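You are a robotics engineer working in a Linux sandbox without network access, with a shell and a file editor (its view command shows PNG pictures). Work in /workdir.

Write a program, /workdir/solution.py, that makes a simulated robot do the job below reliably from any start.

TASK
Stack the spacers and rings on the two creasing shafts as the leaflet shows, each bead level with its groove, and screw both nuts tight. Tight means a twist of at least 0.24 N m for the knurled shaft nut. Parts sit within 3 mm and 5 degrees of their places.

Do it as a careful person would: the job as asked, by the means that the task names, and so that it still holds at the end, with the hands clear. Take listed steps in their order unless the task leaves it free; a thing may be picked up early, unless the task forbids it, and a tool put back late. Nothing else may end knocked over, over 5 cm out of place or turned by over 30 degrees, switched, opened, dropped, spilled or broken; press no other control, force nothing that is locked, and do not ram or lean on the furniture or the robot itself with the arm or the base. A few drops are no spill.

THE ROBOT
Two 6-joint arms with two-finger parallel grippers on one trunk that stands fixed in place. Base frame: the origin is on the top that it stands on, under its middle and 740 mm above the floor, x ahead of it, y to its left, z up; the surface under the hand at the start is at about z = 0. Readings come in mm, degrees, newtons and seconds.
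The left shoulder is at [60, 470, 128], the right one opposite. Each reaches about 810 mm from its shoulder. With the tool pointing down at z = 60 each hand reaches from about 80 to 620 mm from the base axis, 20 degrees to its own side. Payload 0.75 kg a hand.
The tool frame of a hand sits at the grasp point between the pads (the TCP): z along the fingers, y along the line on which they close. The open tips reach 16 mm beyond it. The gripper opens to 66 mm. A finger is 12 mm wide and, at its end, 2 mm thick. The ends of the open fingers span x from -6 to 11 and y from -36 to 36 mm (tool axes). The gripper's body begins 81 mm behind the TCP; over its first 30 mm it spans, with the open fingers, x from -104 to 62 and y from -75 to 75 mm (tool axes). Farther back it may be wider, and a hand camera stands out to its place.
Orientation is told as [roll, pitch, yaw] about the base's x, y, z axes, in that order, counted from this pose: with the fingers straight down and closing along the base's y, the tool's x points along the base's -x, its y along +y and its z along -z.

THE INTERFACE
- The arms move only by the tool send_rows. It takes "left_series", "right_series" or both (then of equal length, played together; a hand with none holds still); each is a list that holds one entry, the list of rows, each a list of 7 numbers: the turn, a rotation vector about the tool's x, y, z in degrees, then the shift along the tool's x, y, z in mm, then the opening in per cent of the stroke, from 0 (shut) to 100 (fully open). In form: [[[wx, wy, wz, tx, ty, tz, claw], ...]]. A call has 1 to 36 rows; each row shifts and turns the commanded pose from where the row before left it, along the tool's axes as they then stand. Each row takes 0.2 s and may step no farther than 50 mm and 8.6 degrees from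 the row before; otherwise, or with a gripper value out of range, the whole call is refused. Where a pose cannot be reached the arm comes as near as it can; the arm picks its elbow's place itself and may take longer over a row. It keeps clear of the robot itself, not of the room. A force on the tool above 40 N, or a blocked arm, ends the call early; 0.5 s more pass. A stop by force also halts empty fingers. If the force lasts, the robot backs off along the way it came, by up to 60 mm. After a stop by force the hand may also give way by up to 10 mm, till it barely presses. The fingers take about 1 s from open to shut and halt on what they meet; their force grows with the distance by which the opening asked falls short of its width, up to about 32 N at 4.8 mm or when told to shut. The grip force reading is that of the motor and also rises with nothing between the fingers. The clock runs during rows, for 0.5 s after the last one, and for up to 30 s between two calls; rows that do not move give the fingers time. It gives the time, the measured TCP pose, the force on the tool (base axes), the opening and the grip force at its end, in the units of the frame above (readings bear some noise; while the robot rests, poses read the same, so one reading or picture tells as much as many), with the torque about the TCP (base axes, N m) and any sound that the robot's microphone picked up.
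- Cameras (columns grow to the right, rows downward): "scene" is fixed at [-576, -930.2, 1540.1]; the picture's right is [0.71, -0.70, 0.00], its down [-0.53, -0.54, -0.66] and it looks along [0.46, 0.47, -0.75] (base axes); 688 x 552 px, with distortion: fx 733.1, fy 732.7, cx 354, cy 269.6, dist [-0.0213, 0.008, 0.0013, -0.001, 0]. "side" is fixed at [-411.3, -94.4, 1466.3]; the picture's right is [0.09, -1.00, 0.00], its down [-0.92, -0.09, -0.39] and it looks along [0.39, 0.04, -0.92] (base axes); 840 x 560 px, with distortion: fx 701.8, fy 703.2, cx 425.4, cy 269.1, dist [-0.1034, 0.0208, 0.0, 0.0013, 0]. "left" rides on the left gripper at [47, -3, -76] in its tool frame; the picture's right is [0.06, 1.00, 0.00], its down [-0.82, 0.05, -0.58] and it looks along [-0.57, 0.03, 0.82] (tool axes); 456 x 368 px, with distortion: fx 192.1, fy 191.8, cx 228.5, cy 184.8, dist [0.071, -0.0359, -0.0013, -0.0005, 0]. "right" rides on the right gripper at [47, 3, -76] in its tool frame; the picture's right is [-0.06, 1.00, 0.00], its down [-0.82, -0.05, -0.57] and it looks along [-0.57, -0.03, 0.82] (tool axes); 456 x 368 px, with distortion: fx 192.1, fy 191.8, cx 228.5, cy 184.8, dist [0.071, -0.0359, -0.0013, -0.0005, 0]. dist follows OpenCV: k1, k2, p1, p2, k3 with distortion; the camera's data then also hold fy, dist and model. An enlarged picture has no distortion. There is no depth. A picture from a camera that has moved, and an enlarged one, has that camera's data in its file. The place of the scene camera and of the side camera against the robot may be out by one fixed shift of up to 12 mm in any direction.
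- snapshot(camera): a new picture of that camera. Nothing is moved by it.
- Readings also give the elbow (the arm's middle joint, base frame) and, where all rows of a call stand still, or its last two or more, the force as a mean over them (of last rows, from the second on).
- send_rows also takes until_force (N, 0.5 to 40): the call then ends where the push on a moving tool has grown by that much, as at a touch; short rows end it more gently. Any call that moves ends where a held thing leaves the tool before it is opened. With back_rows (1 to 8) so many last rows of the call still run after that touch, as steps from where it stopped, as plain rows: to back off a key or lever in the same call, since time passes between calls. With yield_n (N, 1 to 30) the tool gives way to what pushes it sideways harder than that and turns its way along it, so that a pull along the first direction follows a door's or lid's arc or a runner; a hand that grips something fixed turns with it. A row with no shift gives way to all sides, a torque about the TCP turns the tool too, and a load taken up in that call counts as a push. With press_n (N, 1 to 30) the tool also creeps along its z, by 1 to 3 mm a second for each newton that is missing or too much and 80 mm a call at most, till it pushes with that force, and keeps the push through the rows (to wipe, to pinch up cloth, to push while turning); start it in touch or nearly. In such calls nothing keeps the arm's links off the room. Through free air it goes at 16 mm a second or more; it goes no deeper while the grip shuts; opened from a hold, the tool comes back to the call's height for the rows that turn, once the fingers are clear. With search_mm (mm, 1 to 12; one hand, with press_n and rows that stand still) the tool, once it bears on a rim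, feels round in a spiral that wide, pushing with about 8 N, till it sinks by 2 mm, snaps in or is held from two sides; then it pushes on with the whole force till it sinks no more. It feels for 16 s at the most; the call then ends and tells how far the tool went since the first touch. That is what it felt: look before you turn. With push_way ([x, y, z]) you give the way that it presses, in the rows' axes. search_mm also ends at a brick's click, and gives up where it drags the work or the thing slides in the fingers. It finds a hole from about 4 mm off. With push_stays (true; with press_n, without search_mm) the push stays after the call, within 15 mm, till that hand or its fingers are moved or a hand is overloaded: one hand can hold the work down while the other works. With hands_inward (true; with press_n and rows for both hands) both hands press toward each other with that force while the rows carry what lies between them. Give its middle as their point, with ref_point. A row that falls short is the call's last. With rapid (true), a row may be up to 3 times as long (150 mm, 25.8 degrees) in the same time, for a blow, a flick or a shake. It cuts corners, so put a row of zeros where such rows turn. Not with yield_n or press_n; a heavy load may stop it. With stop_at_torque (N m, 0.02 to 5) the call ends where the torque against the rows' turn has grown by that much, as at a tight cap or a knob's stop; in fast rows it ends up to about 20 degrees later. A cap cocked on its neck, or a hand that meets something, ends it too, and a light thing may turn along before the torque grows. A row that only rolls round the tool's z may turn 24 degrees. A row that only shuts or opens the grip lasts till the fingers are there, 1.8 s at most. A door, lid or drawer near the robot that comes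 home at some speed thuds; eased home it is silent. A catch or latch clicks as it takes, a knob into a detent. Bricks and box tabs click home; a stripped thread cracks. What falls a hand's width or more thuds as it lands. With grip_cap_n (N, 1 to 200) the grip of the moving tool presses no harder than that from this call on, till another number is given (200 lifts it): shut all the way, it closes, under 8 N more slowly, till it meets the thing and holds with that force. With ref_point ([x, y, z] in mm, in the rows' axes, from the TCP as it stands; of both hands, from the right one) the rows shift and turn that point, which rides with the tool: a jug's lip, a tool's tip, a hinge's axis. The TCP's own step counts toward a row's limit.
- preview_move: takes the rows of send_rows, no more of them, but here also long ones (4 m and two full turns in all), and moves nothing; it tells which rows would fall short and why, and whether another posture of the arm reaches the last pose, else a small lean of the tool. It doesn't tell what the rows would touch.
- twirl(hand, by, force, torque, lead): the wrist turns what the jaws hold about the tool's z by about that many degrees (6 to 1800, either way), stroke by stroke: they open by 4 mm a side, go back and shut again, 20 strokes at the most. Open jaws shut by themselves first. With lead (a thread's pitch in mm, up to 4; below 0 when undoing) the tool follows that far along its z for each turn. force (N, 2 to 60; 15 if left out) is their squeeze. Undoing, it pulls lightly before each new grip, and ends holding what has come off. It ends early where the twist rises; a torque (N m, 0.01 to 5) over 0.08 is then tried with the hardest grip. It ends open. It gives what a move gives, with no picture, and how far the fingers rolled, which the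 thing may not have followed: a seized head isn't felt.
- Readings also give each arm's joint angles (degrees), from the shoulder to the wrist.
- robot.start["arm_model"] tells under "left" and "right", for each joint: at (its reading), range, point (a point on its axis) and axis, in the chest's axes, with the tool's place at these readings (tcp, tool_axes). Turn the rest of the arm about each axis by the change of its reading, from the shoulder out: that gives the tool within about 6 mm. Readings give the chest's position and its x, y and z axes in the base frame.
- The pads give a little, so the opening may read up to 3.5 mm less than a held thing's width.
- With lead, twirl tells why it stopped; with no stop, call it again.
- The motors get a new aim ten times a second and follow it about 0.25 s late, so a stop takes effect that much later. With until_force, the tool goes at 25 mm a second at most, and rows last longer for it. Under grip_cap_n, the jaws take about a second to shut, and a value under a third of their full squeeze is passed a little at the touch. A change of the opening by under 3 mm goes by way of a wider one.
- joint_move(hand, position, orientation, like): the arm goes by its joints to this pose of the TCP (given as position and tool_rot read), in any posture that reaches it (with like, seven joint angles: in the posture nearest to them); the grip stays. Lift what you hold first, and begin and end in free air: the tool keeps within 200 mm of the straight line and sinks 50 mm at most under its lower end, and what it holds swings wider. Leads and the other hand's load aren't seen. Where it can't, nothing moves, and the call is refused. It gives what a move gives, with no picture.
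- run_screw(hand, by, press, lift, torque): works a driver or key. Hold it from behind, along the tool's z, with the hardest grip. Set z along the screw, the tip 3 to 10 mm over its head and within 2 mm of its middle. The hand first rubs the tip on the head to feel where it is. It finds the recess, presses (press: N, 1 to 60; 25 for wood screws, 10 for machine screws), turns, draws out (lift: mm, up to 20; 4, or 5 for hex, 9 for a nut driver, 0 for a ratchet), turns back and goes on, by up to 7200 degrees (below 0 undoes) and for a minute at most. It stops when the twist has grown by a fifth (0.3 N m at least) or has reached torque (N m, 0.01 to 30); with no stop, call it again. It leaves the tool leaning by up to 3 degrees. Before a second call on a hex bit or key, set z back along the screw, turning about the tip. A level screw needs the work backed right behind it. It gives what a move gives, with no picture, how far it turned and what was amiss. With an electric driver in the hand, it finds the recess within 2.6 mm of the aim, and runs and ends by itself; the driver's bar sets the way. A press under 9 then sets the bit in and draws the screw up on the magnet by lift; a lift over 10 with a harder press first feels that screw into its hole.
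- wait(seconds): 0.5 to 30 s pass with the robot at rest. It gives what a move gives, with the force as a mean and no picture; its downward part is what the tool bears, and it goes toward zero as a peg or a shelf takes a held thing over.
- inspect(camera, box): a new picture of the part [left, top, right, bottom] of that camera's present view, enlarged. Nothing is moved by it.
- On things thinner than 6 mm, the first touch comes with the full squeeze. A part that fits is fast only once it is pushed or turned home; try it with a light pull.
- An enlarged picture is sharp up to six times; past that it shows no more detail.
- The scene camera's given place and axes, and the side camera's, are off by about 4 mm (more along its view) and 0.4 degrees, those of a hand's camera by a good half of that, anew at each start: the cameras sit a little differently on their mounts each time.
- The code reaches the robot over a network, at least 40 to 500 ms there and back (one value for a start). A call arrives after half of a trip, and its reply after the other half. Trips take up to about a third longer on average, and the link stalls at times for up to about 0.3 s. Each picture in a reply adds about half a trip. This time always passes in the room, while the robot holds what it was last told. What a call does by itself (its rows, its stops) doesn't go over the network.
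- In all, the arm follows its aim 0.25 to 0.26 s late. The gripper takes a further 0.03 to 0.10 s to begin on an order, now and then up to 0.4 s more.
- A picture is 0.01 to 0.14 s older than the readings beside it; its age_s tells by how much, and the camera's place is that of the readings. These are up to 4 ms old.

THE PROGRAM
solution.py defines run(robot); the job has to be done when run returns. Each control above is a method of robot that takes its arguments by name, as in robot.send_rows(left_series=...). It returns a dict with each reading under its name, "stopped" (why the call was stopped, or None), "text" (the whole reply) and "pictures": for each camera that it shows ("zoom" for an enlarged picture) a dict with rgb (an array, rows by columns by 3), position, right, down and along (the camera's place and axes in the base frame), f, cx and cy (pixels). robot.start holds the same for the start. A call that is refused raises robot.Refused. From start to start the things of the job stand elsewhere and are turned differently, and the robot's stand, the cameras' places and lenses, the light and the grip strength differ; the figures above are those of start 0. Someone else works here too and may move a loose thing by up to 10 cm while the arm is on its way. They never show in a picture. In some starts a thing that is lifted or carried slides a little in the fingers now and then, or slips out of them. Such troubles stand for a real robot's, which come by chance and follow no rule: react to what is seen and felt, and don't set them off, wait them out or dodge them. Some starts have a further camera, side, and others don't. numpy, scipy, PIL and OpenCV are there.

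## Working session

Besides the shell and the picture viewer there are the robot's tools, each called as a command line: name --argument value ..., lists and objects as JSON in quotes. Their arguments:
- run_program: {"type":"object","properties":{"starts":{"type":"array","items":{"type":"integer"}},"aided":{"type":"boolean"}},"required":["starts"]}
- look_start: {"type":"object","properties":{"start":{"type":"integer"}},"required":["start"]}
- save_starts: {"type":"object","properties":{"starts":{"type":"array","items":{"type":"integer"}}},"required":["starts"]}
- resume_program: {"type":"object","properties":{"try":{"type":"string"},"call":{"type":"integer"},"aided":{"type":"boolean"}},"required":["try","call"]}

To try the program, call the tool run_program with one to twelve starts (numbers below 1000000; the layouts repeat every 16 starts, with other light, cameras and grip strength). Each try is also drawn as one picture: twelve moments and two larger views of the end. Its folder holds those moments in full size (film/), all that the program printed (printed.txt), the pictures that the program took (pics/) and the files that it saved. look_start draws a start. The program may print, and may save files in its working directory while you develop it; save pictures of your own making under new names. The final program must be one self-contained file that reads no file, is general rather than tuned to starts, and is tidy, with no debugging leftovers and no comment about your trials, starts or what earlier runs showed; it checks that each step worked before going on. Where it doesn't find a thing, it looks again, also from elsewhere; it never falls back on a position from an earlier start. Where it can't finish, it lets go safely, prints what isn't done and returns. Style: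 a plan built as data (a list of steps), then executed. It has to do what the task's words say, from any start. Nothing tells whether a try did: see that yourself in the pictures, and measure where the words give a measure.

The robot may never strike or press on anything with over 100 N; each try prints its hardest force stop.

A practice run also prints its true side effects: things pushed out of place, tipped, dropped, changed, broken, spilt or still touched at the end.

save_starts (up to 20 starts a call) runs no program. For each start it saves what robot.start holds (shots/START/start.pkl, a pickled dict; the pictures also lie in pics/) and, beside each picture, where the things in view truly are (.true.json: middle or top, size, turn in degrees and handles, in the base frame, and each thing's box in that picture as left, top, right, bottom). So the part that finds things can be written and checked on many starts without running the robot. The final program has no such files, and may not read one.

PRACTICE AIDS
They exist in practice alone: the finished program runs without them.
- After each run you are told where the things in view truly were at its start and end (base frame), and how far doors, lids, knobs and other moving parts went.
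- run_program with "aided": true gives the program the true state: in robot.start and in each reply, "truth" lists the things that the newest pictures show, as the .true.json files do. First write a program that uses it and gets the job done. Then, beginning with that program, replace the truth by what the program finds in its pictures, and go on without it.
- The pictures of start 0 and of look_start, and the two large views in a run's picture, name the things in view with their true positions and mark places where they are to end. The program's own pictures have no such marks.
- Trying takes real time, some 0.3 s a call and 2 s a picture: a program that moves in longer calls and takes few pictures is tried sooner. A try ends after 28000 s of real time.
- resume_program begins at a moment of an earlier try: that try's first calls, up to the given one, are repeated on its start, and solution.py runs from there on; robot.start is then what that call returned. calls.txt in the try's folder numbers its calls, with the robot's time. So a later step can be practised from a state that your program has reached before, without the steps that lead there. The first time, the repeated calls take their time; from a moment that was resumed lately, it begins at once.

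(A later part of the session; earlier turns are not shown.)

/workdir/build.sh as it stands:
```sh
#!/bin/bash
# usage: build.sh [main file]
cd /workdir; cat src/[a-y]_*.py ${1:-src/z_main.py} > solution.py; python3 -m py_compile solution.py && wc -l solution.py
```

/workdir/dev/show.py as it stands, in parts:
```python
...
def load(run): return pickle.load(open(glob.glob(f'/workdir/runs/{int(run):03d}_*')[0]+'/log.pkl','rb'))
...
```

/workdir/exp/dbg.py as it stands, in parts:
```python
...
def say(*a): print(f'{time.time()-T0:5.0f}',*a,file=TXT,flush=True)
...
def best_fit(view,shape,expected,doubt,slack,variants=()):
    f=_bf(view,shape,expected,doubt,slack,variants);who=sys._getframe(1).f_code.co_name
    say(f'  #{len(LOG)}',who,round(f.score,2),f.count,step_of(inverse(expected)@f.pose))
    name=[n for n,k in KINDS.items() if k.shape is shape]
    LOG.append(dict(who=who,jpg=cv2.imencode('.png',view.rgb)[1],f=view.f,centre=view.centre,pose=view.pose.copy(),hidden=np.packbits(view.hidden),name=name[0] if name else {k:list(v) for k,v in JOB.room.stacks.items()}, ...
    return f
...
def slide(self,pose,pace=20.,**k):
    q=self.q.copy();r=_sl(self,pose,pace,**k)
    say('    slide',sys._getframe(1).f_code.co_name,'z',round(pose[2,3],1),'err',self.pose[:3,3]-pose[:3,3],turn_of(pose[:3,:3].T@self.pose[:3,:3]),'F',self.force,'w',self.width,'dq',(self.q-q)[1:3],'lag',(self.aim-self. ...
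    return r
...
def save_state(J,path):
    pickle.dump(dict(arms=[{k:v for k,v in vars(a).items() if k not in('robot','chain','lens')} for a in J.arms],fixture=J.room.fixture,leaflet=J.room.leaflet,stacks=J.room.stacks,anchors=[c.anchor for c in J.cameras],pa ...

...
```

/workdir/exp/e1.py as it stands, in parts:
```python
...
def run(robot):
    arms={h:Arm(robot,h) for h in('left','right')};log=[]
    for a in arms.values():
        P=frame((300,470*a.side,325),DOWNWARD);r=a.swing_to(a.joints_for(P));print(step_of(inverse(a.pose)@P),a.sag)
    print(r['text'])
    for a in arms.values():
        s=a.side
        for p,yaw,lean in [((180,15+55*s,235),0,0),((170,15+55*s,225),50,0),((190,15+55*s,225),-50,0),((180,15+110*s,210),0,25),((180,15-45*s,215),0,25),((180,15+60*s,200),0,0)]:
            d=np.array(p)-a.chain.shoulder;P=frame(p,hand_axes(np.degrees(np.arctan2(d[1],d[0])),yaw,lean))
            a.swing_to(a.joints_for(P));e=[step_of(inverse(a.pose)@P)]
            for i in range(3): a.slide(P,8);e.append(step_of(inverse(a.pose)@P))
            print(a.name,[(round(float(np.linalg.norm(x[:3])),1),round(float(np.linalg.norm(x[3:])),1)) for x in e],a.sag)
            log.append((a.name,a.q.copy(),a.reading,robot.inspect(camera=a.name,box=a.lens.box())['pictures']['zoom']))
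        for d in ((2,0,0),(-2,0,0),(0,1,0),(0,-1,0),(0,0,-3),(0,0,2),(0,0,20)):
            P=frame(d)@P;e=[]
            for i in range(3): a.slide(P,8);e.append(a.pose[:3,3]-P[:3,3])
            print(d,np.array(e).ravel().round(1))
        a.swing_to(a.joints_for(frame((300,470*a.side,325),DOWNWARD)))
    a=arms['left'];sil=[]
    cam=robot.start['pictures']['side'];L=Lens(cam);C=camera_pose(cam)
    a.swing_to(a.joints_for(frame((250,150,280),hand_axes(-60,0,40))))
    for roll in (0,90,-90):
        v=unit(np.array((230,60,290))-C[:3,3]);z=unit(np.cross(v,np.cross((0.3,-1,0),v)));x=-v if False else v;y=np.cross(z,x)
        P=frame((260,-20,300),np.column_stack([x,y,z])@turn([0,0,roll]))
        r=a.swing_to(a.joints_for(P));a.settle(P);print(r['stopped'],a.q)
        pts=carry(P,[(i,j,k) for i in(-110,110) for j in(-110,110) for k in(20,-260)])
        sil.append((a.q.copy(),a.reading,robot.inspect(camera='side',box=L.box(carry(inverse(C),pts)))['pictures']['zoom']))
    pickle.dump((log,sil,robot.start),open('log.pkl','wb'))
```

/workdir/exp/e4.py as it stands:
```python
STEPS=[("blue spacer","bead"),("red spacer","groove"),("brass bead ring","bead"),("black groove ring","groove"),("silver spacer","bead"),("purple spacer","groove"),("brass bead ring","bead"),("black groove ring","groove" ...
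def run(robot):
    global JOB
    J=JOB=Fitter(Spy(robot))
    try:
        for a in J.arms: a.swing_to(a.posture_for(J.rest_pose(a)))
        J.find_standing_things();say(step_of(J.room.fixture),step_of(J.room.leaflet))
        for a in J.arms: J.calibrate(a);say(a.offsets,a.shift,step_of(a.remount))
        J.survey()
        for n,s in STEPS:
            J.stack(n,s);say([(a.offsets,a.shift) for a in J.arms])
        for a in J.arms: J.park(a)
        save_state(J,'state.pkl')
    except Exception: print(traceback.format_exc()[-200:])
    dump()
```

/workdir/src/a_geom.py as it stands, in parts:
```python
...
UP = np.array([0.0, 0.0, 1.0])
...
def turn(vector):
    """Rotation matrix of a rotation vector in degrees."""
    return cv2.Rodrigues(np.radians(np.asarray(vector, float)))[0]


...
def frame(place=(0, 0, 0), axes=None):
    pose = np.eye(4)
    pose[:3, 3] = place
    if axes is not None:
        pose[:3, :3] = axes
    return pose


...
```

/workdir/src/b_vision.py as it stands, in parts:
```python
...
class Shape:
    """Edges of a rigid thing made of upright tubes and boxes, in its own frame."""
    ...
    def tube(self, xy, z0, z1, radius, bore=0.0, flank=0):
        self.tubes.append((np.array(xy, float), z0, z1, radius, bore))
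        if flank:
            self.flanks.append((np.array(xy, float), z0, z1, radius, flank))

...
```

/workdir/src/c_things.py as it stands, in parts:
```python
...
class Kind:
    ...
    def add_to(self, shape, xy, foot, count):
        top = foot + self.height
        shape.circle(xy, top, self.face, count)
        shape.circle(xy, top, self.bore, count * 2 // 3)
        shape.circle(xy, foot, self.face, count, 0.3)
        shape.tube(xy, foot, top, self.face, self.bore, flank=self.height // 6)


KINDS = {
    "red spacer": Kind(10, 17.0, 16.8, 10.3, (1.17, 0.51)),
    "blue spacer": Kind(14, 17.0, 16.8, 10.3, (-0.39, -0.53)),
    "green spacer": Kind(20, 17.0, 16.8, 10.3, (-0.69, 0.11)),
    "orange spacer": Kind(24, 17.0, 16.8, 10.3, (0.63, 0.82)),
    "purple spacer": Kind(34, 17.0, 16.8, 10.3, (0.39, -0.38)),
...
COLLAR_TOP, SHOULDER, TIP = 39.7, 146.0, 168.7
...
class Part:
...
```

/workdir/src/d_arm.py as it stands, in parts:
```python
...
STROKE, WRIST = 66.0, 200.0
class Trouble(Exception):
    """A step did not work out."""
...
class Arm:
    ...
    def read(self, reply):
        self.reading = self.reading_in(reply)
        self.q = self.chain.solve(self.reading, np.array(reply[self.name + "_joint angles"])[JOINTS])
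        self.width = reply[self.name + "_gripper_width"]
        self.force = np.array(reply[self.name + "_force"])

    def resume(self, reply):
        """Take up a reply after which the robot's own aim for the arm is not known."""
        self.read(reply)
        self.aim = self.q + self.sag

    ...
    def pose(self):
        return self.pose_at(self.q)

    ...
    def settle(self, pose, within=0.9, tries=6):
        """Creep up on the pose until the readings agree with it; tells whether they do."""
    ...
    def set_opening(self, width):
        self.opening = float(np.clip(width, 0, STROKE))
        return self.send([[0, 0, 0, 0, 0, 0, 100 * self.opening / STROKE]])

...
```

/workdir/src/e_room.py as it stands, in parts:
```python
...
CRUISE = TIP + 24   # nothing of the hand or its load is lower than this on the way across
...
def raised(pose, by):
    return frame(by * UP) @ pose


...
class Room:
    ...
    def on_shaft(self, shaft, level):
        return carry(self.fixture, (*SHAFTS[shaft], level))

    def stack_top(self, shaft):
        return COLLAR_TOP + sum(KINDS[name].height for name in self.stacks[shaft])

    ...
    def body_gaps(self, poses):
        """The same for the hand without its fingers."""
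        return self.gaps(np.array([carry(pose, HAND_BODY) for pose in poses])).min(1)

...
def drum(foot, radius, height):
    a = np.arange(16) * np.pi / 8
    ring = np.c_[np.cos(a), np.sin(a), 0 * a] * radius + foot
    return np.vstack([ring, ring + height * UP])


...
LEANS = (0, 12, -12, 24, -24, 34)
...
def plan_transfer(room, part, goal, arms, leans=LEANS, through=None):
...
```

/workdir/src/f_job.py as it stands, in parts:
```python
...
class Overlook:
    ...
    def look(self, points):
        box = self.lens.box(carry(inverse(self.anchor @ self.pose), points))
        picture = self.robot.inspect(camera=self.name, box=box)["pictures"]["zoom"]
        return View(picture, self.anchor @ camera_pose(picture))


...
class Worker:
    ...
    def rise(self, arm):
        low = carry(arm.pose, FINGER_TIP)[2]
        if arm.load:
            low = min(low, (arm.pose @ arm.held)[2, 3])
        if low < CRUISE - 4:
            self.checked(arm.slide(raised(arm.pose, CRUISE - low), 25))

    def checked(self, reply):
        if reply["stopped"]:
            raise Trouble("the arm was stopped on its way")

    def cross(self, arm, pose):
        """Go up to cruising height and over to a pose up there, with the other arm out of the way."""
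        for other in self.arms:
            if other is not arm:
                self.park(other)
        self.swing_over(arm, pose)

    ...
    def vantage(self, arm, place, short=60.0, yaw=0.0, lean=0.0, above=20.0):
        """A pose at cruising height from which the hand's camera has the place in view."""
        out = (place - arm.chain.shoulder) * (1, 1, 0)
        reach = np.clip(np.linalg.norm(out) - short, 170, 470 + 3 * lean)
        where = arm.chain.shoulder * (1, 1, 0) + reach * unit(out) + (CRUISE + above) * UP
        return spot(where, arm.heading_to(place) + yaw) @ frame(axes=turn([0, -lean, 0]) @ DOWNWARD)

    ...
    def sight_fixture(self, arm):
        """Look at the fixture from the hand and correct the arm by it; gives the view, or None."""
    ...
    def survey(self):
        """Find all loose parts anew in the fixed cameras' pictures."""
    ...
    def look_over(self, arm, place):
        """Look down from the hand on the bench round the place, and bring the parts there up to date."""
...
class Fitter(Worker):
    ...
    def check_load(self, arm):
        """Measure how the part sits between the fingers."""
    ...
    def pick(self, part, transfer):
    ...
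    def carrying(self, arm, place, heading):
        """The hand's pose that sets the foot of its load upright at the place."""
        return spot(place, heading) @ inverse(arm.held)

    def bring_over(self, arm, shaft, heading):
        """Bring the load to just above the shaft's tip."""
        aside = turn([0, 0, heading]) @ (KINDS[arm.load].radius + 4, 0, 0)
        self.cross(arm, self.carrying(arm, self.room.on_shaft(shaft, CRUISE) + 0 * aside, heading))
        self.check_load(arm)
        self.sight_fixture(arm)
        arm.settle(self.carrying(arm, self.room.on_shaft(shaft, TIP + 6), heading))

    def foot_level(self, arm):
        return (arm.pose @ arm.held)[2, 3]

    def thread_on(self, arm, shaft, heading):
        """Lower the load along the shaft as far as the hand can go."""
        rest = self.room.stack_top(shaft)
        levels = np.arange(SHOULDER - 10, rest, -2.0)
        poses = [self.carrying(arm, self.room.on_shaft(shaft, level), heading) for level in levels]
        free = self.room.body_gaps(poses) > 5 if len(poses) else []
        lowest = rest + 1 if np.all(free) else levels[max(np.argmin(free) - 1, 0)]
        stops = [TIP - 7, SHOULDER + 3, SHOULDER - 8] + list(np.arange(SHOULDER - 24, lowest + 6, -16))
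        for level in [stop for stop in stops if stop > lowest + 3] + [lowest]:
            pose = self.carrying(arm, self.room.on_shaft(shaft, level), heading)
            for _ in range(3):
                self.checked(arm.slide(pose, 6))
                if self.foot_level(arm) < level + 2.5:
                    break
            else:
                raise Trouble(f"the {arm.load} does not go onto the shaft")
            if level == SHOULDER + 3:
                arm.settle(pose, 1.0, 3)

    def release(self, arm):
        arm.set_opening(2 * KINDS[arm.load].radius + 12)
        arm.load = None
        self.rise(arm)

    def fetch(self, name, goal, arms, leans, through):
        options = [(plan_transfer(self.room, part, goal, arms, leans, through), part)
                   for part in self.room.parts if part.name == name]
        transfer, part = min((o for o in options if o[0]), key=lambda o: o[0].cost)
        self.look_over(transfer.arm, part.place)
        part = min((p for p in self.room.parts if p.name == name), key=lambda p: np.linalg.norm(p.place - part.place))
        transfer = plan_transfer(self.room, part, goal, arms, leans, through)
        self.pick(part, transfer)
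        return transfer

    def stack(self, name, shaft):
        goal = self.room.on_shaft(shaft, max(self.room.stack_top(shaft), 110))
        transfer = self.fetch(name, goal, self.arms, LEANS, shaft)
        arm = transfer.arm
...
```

View /workdir/dev/a.png

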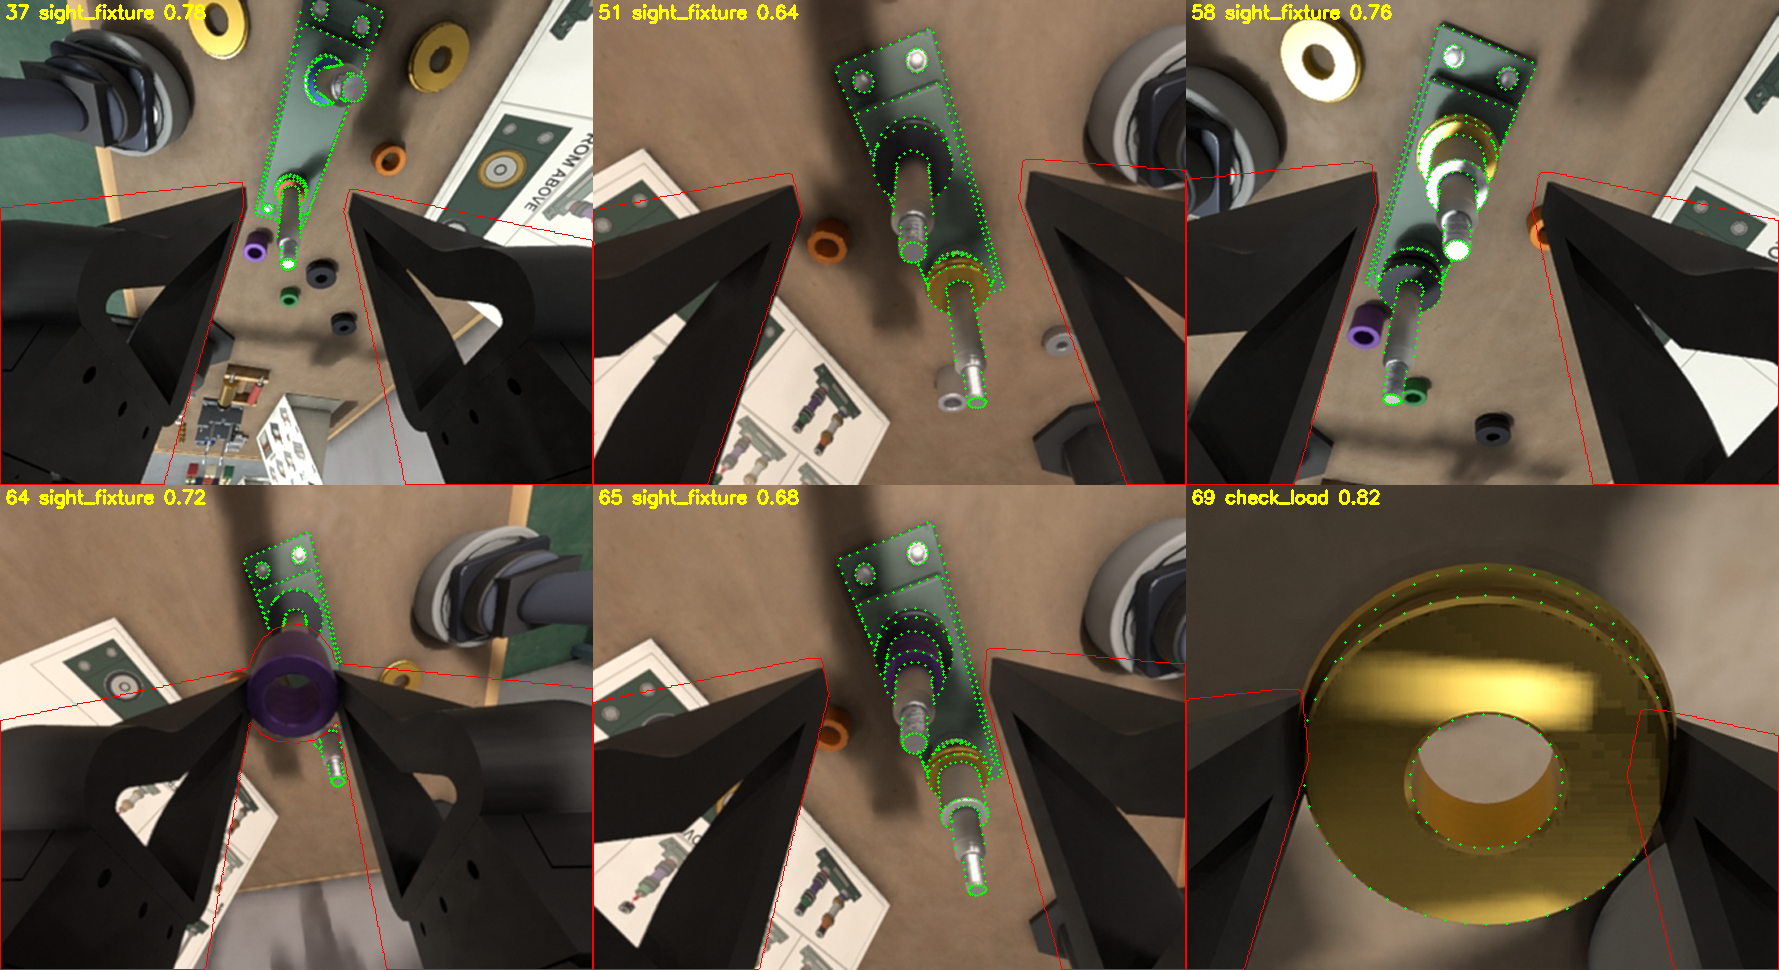

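```bash
cd /workdir
python3 - <<'E'
p='/workdir/src/f_job.py';s=open(p).read()
a=s.index("    def bring_over(");
s=s[:a]+'''    def foot_level(self, arm):
        return (arm.pose @ arm.held)[2, 3]

    def bring_over(self, arm, shaft, heading):
        """Look at load and tip side by side, then bring the load to just above the tip."""
        aside = turn([0, 0, heading]) @ (KINDS[arm.load].radius + 3, 0, 0)
        self.cross(arm, self.carrying(arm, self.room.on_shaft(shaft, CRUISE) + aside, heading))
        self.check_load(arm)
        if not self.sight_fixture(arm):
            raise Trouble("the fixture is not in sight")
        self.checked(arm.slide(self.carrying(arm, self.room.on_shaft(shaft, TIP + 16), heading), 10))
        self.check_load(arm)
        arm.settle(self.carrying(arm, self.room.on_shaft(shaft, TIP + 6), heading), 1.3, 4)

    def lower(self, arm, level, pose=None):
        """Lower the load's foot to the level, toward a pose or else straight down; tells whether it got there."""
        for _ in range(3):
            self.checked(arm.slide(raised(arm.pose, level - self.foot_level(arm)) if pose is None else pose, 6))
            if self.foot_level(arm) < level + 2.5:
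                return True
        return False

    def thread_on(self, arm, shaft, heading):
        """Lower the load along the shaft as far as the hand can go; tells whether it went on."""
        def at(level):
            return self.carrying(arm, self.room.on_shaft(shaft, level), heading)

        rest = self.room.stack_top(shaft)
        levels = np.arange(SHOULDER - 10, rest, -2.0)
        free = self.room.body_gaps([at(level) for level in levels]) > 5
        lowest = rest + 1 if free.all() else levels[max(np.argmin(free) - 1, 0)]
        if not all(self.lower(arm, level, at(level)) for level in (TIP - 7, SHOULDER + 4)):
            return False
        arm.settle(at(SHOULDER + 3), 1.0, 2)
        if not self.lower(arm, SHOULDER - 9, at(SHOULDER - 9)):
            return False
        for level in [*np.arange(SHOULDER - 27, lowest + 5, -20), lowest]:
            if not self.lower(arm, level):
                break
        return True

    def release(self, arm):
        arm.set_opening(2 * KINDS[arm.load].radius + 14)
        arm.load = None
        self.rise(arm)

    def fetch(self, name, goal, arms, leans, through):
        options = [(plan_transfer(self.room, part, goal, arms, leans, through), part)
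                   for part in self.room.parts if part.name == name]
        transfer, part = min((o for o in options if o[0]), key=lambda o: o[0].cost)
        self.look_over(transfer.arm, part.place)
        part = min((p for p in self.room.parts if p.name == name), key=lambda p: np.linalg.norm(p.place - part.place))
        transfer = plan_transfer(self.room, part, goal, arms, leans, through)
        self.pick(part, transfer)
        return transfer

    def level_of(self, arm, name, shaft):
        """How high the foot of such a part sits on the shaft, seen from the side; None if there is none."""
        kind, rest = KINDS[name], self.room.stack_top(shaft)
        foot = self.room.on_shaft(shaft, rest)
        self.cross(arm, self.vantage(arm, foot, 110))
        self.sight_fixture(arm)
        view = arm.look(drum(foot - 10 * UP, kind.radius + 12, kind.height + 25))
        shape = Shape()
        kind.add_to(shape, (0, 0), 0, 48)
        shape.tube((0, 0), 0, SHOULDER - rest, 9.7)
        shape.tube((0, 0), 0, TIP - rest, 5.8)
        fit = best_fit(view, shape, frame(foot), (0.3, 0.3, 0.1, 0.8, 0.8, 4), 3)
        return fit.pose[2, 3] if fit.score > 0.45 else None

    def stack(self, name, shaft):
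        goal = self.room.on_shaft(shaft, max(self.room.stack_top(shaft), 110))
        transfer = self.fetch(name, goal, self.arms, LEANS, shaft)
        arm = transfer.arm
        for _ in range(3):
            self.bring_over(arm, shaft, transfer.put_heading)
            if self.thread_on(arm, shaft, transfer.put_heading):
                break
        else:
            raise Trouble(f"the {name} does not go onto the shaft")
        self.release(arm)
        self.level_of(arm, name, shaft)
        self.room.stacks[shaft].append(name)

    def recover(self):
        for arm in self.arms:
            arm.load = None
            arm.set_opening(STROKE)
        self.survey()


'''
s=s.replace("if low < CRUISE - 4:\n            self.checked(arm.slide(raised(arm.pose, CRUISE - low), 25))","if low < CRUISE - 7:\n            self.checked(arm.slide(raised(arm.pose, CRUISE + 3 - low), 25))")
open(p,'w').write(s)
p='/workdir/src/d_arm.py';s=open(p).read()
s=s.replace('''        """Take up a reply after which the robot's own aim for the arm is not known."""
        self.read(reply)
        self.aim = self.q + self.sag''','''        """Take up a reply after which the robot aims for where the arm stands."""
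        self.read(reply)
        self.aim = self.q.copy()''')
open(p,'w').write(s)
p='/workdir/exp/dbg.py';s=open(p).read()
s=s.replace("name=name[0] if name else","name=name[0] if name else sys._getframe(1).f_locals['name'] if who=='level_of' else")
s=s.replace("'dq',(self.q-q)[1:3],'lag',(self.aim-self.q)[1:3],'sag',self.sag[1:3],","")
s+='''
def load_state(J,path):
    S=pickle.load(open(path,'rb'))
    for a,d in zip(J.arms,S['arms']):
        for k in('offsets','shift','remount','sightings','mount','sag','load','held','opening','aim','touchup'): setattr(a,k,d[k])
    J.room.fixture,J.room.leaflet,J.room.stacks=S['fixture'],S['leaflet'],S['stacks']
    for c,x in zip(J.cameras,S['anchors']): c.anchor=x
    J.room.parts=[Part(*p) for p in S['parts']]
'''
s=s.replace("anchors=[c.anchor for c in J.cameras]","anchors=[c.anchor for c in J.cameras],start=J.robot.start")
open(p,'w').write(s)
p='/workdir/exp/e4.py';s=open(p).read()
s=s.replace("            J.stack(n,s);say([(a.offsets,a.shift) for a in J.arms])","""            for i in range(3):
                try: J.stack(n,s);break
                except Trouble as t: print(t);say('TROUBLE',t);J.recover()""")
open(p,'w').write(s)
E
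./build.sh "exp/dbg.py exp/e4.py"
```

```text
1367 solution.py
```

run_program --starts '[3,0]' --aided true

```text
start 3: the program ran to its end; ended at 766 s after 505 calls; force stops 0; side effects: none; picture: runs/011_start3/film.png
truly, at the start (base frame, mm): blue spacer middle [93.0, -106.0, 7.0], turned 107.0 degrees; brass bead ring middle [282.0, 118.0, 7.0], turned -143.0 degrees; silver spacer middle [235.0, 250.0, 21.0], turned -55.0 degrees; brass bead ring middle [75.0, 84.0, 7.0], turned -38.0 degrees; orange spacer middle [282.0, 21.0, 12.0], turned -41.0 degrees; red spacer middle [305.0, 256.0, 5.0], turned -87.0 degrees; black groove ring middle [365.0, -297.0, 11.0], turned 145.0 degrees; purple spacer middle [157.0, -150.0, 17.0], turned -140.0 degrees; black groove ring middle [273.0, -181.0, 11.0], turned 120.0 degrees; green spacer middle [238.0, -252.0, 10.0], turned -160.0 degrees; knurled shaft nut middle [100.0, 227.0, 8.0], turned 33.0 degrees; knurled shaft nut middle [33.0, -167.0, 8.0], turned -53.0 degrees; rubber feed roller middle [252.0, -635.0, 24.0], turned 180.0 degrees; roller rest middle [215.0, -635.0, 14.0], turned -90.0 degrees; brass glue roller middle [180.0, -641.0, 25.0], turned 180.0 degrees; glue trough middle [70.0, -645.0, 14.0], turned -90.0 degrees
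truly, at the end (base frame, mm): blue spacer middle [180.0, 70.0, 47.0], turned 128.0 degrees; brass bead ring middle [180.0, 70.0, 61.0], turned -155.0 degrees; silver spacer middle [180.0, 70.0, 89.0], turned -76.0 degrees; brass bead ring middle [180.0, 70.0, 117.0], turned 64.0 degrees; orange spacer middle [180.0, 70.0, 136.0], turned -51.0 degrees; red spacer middle [180.0, -40.0, 45.0], turned -85.0 degrees; black groove ring middle [180.0, -40.0, 117.0], turned -169.0 degrees; purple spacer middle [180.0, -40.0, 89.0], turned -109.0 degrees; black groove ring middle [180.0, -40.0, 61.0], turned 148.0 degrees; green spacer middle [180.0, -40.0, 138.0], turned -136.0 degrees; knurled shaft nut middle [100.0, 227.0, 8.0], turned 33.0 degrees; knurled shaft nut middle [33.0, -167.0, 8.0], turned -53.0 degrees; rubber feed roller middle [252.0, -635.0, 24.0], turned 180.0 degrees; roller rest middle [215.0, -635.0, 14.0], turned -90.0 degrees; brass glue roller middle [180.0, -641.0, 25.0], turned 180.0 degrees; glue trough middle [70.0, -645.0, 14.0], turned -90.0 degrees
the red spacer is not where it was
the arm was stopped on its way
the arm was stopped on its way
the arm was stopped on its way

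start 0: the program ran to its end; ended at 638 s after 420 calls; force stops 0; side effects: none; picture: runs/011_start0/film.png
truly, at the start (base frame, mm): blue spacer middle [239.0, -414.0, 7.0], turned -42.0 degrees; brass bead ring middle [114.0, 226.0, 7.0], turned -54.0 degrees; silver spacer middle [322.0, 197.0, 21.0], turned 168.0 degrees; brass bead ring middle [240.0, 21.0, 7.0], turned -63.0 degrees; orange spacer middle [29.0, 199.0, 12.0], turned -139.0 degrees; red spacer middle [220.0, -53.0, 5.0], turned -33.0 degrees; black groove ring middle [42.0, -174.0, 11.0], turned -138.0 degrees; purple spacer middle [142.0, -342.0, 17.0], turned 64.0 degrees; black groove ring middle [16.0, -295.0, 11.0], turned -41.0 degrees; green spacer middle [105.0, -263.0, 10.0], turned -148.0 degrees; knurled shaft nut middle [175.0, 335.0, 8.0], turned 127.0 degrees; knurled shaft nut middle [-59.0, -239.0, 8.0], turned -94.0 degrees; rubber feed roller middle [202.0, -685.0, 24.0], turned 180.0 degrees; roller rest middle [165.0, -685.0, 14.0], turned -90.0 degrees; brass glue roller middle [130.0, -691.0, 25.0], turned 180.0 degrees
truly, at the end (base frame, mm): blue spacer middle [130.0, 20.0, 47.0], turned 20.0 degrees; brass bead ring middle [114.0, 226.0, 7.0], turned -54.0 degrees; silver spacer middle [130.0, 20.0, 75.0], turned 174.0 degrees; brass bead ring middle [240.0, 21.0, 7.0], turned -63.0 degrees; orange spacer middle [29.0, 199.0, 12.0], turned -139.0 degrees; red spacer middle [130.0, -90.0, 45.0], turned -8.0 degrees; black groove ring middle [130.0, -90.0, 117.0], turned -143.0 degrees; purple spacer middle [130.0, -90.0, 89.0], turned 84.0 degrees; black groove ring middle [130.0, -90.0, 61.0], turned -51.0 degrees; green spacer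 middle [130.0, -90.0, 138.0], turned -143.0 degrees; knurled shaft nut middle [175.0, 335.0, 8.0], turned 127.0 degrees; knurled shaft nut middle [-59.0, -239.0, 8.0], turned -94.0 degrees; rubber feed roller middle [202.0, -685.0, 24.0], turned 180.0 degrees; roller rest middle [165.0, -685.0, 14.0], turned -90.0 degrees; brass glue roller middle [130.0, -691.0, 25.0], turned 180.0 degrees
the arm was stopped on its way
the arm was stopped on its way
the arm was stopped on its way
the arm was stopped on its way
the arm was stopped on its way
the arm was stopped on its way
the arm was stopped on its way
the arm was stopped on its way
the arm was stopped on its way
the arm was stopped on its way
```

```bash
cd /workdir; for s in 3 0; do echo; grep -B4 TROUBLE runs/011_start$s/trace.txt | cut -c1-250; done; grep level_of runs/011_start3/trace.txt
```

```text
  131   #33 parts [('sil', 0.91, 236, 242), ('red', 0.72, 306, 248)]
  131 pick red spacer ('left', 24, 3, -77)
  134     slide pick z 79.3 err [1.7 0.7 1. ] [-0.  -0.7 -0.2] F [0.7 0.2 3.7] w 50.1 
  135   #34 examine 0.08 105 [ 0.  -0.  -0.  -5.5  7.9  0.3]
  135 TROUBLE the red spacer is not where it was
--
  228     slide pick z 22.1 err [-1.6  0.1 -1.6] [0.2 0.3 0. ] F [ 0.4 -1.   4.5] w 65.7 
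  228     slide settle z 19.1 err [-0.  -0.3  0.2] [-0.1 -0.1  0.2] F [ 0.9 -2.1  3.9] w 65.7 
  230     TEXT send_rows  [0.0, 1.0, 0.0], [0.0, 0.0, 1.0]] | stopped in row 6 (left hand): the held thing left the tool; the commanded pose is now the measured one
  230     slide pick z 68.7 err [-0.4  2.2 -3.2] [-0.1  0.8  0.1] F [-0.1 -1.  -0.3] w 0.0 stopped in row 6 (left hand): the held thing left the tool; the commanded pose is now the measured one
  230 TROUBLE the arm was stopped on its way
--
  270     slide settle z 19.2 err [ 0.9  0.2 -0. ] [-0.   0.  -0.1] F [ 0.6 -2.1  4.1] w 66.1 
  270     slide settle z 19.2 err [ 0.1 -0.2 -0.6] [0.3 0.1 0.2] F [ 1.9 -2.3  1.9] w 66.1 
  272     TEXT send_rows  [0.0, 1.0, 0.0], [0.0, 0.0, 1.0]] | stopped in row 6 (left hand): the held thing left the tool; the commanded pose is now the measured one
  272     slide pick z 68.6 err [-1.8  2.4 -5.1] [ 0.1  1.  -0.2] F [-0.5 -1.1  0.1] w 0.3 stopped in row 6 (left hand): the held thing left the tool; the commanded pose is now the measured one
  272 TROUBLE the arm was stopped on its way
--
  347   #80 check_load 0.86 88 [ 0.1 -0.3  0.   0.4  0.5  0.4]
  347 bring_over right groove 73.85931579002572
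  348     TEXT send_rows [0.0, 1.0, 0.0], [0.0, 0.0, 1.0]] | stopped in row 7 (right hand): the held thing left the tool; the commanded pose is now the measured one
  348     slide rise z 213.5 err [ -0.9  -0.1 -52.7] [-0.1 -1.1 -0.2] F [0.8 0.3 4. ] w 0.3 stopped in row 7 (right hand): the held thing left the tool; the commanded pose is now the measured one
  348 TROUBLE the arm was stopped on its way

  160   #40 sight_fixture 0.73 335 [ 0.2  0.   0.  -0.7 -0.6  0.8]
  161   #41 level_of 0.92 85 [ 0.  -0.   0.  -0.5 -0.1  1.6]
  161 stack brass bead ring bead
  161 look_over left [112.6 235.2  -0. ]
  164 TROUBLE the arm was stopped on its way
--
  190   #46 parts [('bra', 0.95, 238, 30), ('bla', 0.94, 41, -164)]
  195   #47 parts [('ora', 0.97, 28, 208), ('knu', 0.96, 174, 344), ('sil', 0.96, 321, 206), ('bra', 0.95, 113, 235)]
  195 stack brass bead ring bead
  196 look_over left [112.6 235.2  -0. ]
  198 TROUBLE the arm was stopped on its way
--
  225   #52 parts [('bra', 0.95, 238, 30), ('bla', 0.94, 41, -164)]
  230   #53 parts [('ora', 0.98, 28, 208), ('knu', 0.96, 174, 344), ('sil', 0.96, 321, 206), ('bra', 0.95, 113, 235)]
  230 stack brass bead ring bead
  231 look_over left [112.6 235.2  -0. ]
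  233 TROUBLE the arm was stopped on its way
--
  274     slide settle z 17.3 err [ 0.1 -0.4  0.9] [-0.1 -0.2  0.3] F [-1.3 -4.1 17. ] w 65.6 
  274     slide settle z 17.3 err [ 0.2 -0.3  0.9] [-0.  -0.2  0.3] F [  1.  -10.7  18.8] w 65.5 
  276     TEXT send_rows  arm so far: 97 n | stops so far: 3 | stopped in row 6 (right hand): the held thing left the tool; the commanded pose is now the measured one
  276     slide pick z 68.4 err [ 2.6 -2.  -3. ] [ 0.5  0.5 -0.3] F [0.4 2.9 0.5] w 0.0 stopped in row 6 (right hand): the held thing left the tool; the commanded pose is now the measured one
  276 TROUBLE the arm was stopped on its way
--
  403   #94 sight_fixture 0.61 367 [ 0.1  0.  -0.  -0.1 -0.  -0.2]
  404   #95 level_of 0.85 93 [ 0.1 -0.   0.  -0.4 -0.3  0.8]
  404 stack brass bead ring bead
  404 look_over left [112.6 235.2  -0. ]
  407 TROUBLE the arm was stopped on its way
--
  427   #100 parts [('bra', 0.95, 238, 30), ('bla', 0.94, 41, -164)]
  431   #101 parts [('ora', 0.97, 28, 208), ('knu', 0.96, 174, 344), ('bra', 0.95, 113, 235)]
  431 stack brass bead ring bead
  432 look_over left [112.6 235.2  -0. ]
  434 TROUBLE the arm was stopped on its way
--
  452   #106 parts [('bra', 0.95, 238, 30), ('bla', 0.94, 41, -164)]
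  456   #107 parts [('ora', 0.97, 28, 208), ('knu', 0.96, 174, 344), ('bra', 0.95, 113, 235)]
  456 stack brass bead ring bead
  456 look_over left [112.6 235.2  -0. ]
  458 TROUBLE the arm was stopped on its way
--
  505   #121 sight_fixture 0.56 386 [ 0.1 -0.   0.   0.1 -0.   0.2]
  505   #122 level_of 0.78 91 [ 0.1 -0.   0.  -0.2 -0.1  0.2]
  505 stack orange spacer bead
  506 look_over left [ 28.3 208.3   0. ]
  508 TROUBLE the arm was stopped on its way
--
  524   #127 parts [('bra', 0.95, 238, 30)]
  527   #128 parts [('ora', 0.98, 28, 208), ('knu', 0.96, 174, 344), ('bra', 0.95, 113, 235)]
  527 stack orange spacer bead
  527 look_over left [ 28.3 208.3   0. ]
  529 TROUBLE the arm was stopped on its way
--
  545   #133 parts [('bra', 0.95, 238, 30)]
  547   #134 parts [('ora', 0.97, 28, 208), ('knu', 0.96, 174, 344), ('bra', 0.95, 113, 235)]
  548 stack orange spacer bead
  548 look_over left [ 28.3 208.3   0. ]
  549 TROUBLE the arm was stopped on its way
  125   #32 level_of 0.86 88 [ 0.  -0.  -0.  -0.6 -0.3  0.8]
  219   #49 level_of 0.89 86 [-0.   0.   0.   0.2  0.4  1.3]
  335   #76 level_of 0.84 88 [-0.1  0.   0.   0.5  0.3 -0. ]
  409   #95 level_of 0.82 90 [-0.   0.   0.  -0.2  0.4  0.8]
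  440   #104 level_of 0.84 96 [-0.1 -0.   0.  -0.   0.4  0.8]
  472   #113 level_of 0.87 92 [ 0.1 -0.  -0.  -0.5 -0.2  1.5]
  503   #122 level_of 0.78 88 [ 0.1  0.  -0.   0.5 -0.5  0.6]
  532   #131 level_of 0.79 91 [ 0.1 -0.  -0.  -0.6  0.   0.5]
  561   #140 level_of 0.87 101 [-0.1 -0.1 -0.  -0.   0.7  1.2]
  587   #149 level_of 0.89 98 [ 0.1  0.   0.  -0.5 -0.1  0.7]
```

```bash
cd /workdir; grep -n -i -B1 -A1 'TEXT' runs/011_start0/trace.txt | cut -c1-300 | head -20; grep -v 'send_rows$\|inspect$' runs/011_start0/calls.txt | head; ls runs/011_start0 runs/011_start0/film; cat runs/011_start0/printed.txt | head -5
```

```text
149-  274     slide settle z 17.3 err [ 0.2 -0.3  0.9] [-0.  -0.2  0.3] F [  1.  -10.7  18.8] w 65.5 
150:  276     TEXT send_rows  arm so far: 97 n | stops so far: 3 | stopped in row 6 (right hand): the held thing left the tool; the commanded pose is now the measured one
151-  276     slide pick z 68.4 err [ 2.6 -2.  -3. ] [ 0.5  0.5 -0.3] F [0.4 2.9 0.5] w 0.0 stopped in row 6 (right hand): the held thing left the tool; the commanded pose is now the measured one
runs/011_start0:
calls.txt
film
film.png
log.pkl
pics
printed.txt
solution.py
state.pkl
trace.txt

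runs/011_start0/film:
00_0s.png
01_28s.png
02_53s.png
03_93s.png
04_119s.png
05_149s.png
06_194s.png
07_249s.png
08_309s.png
09_426s.png
10_525s.png
11_638s.png
the arm was stopped on its way
the arm was stopped on its way
the arm was stopped on its way
the arm was stopped on its way
the arm was stopped on its way
```

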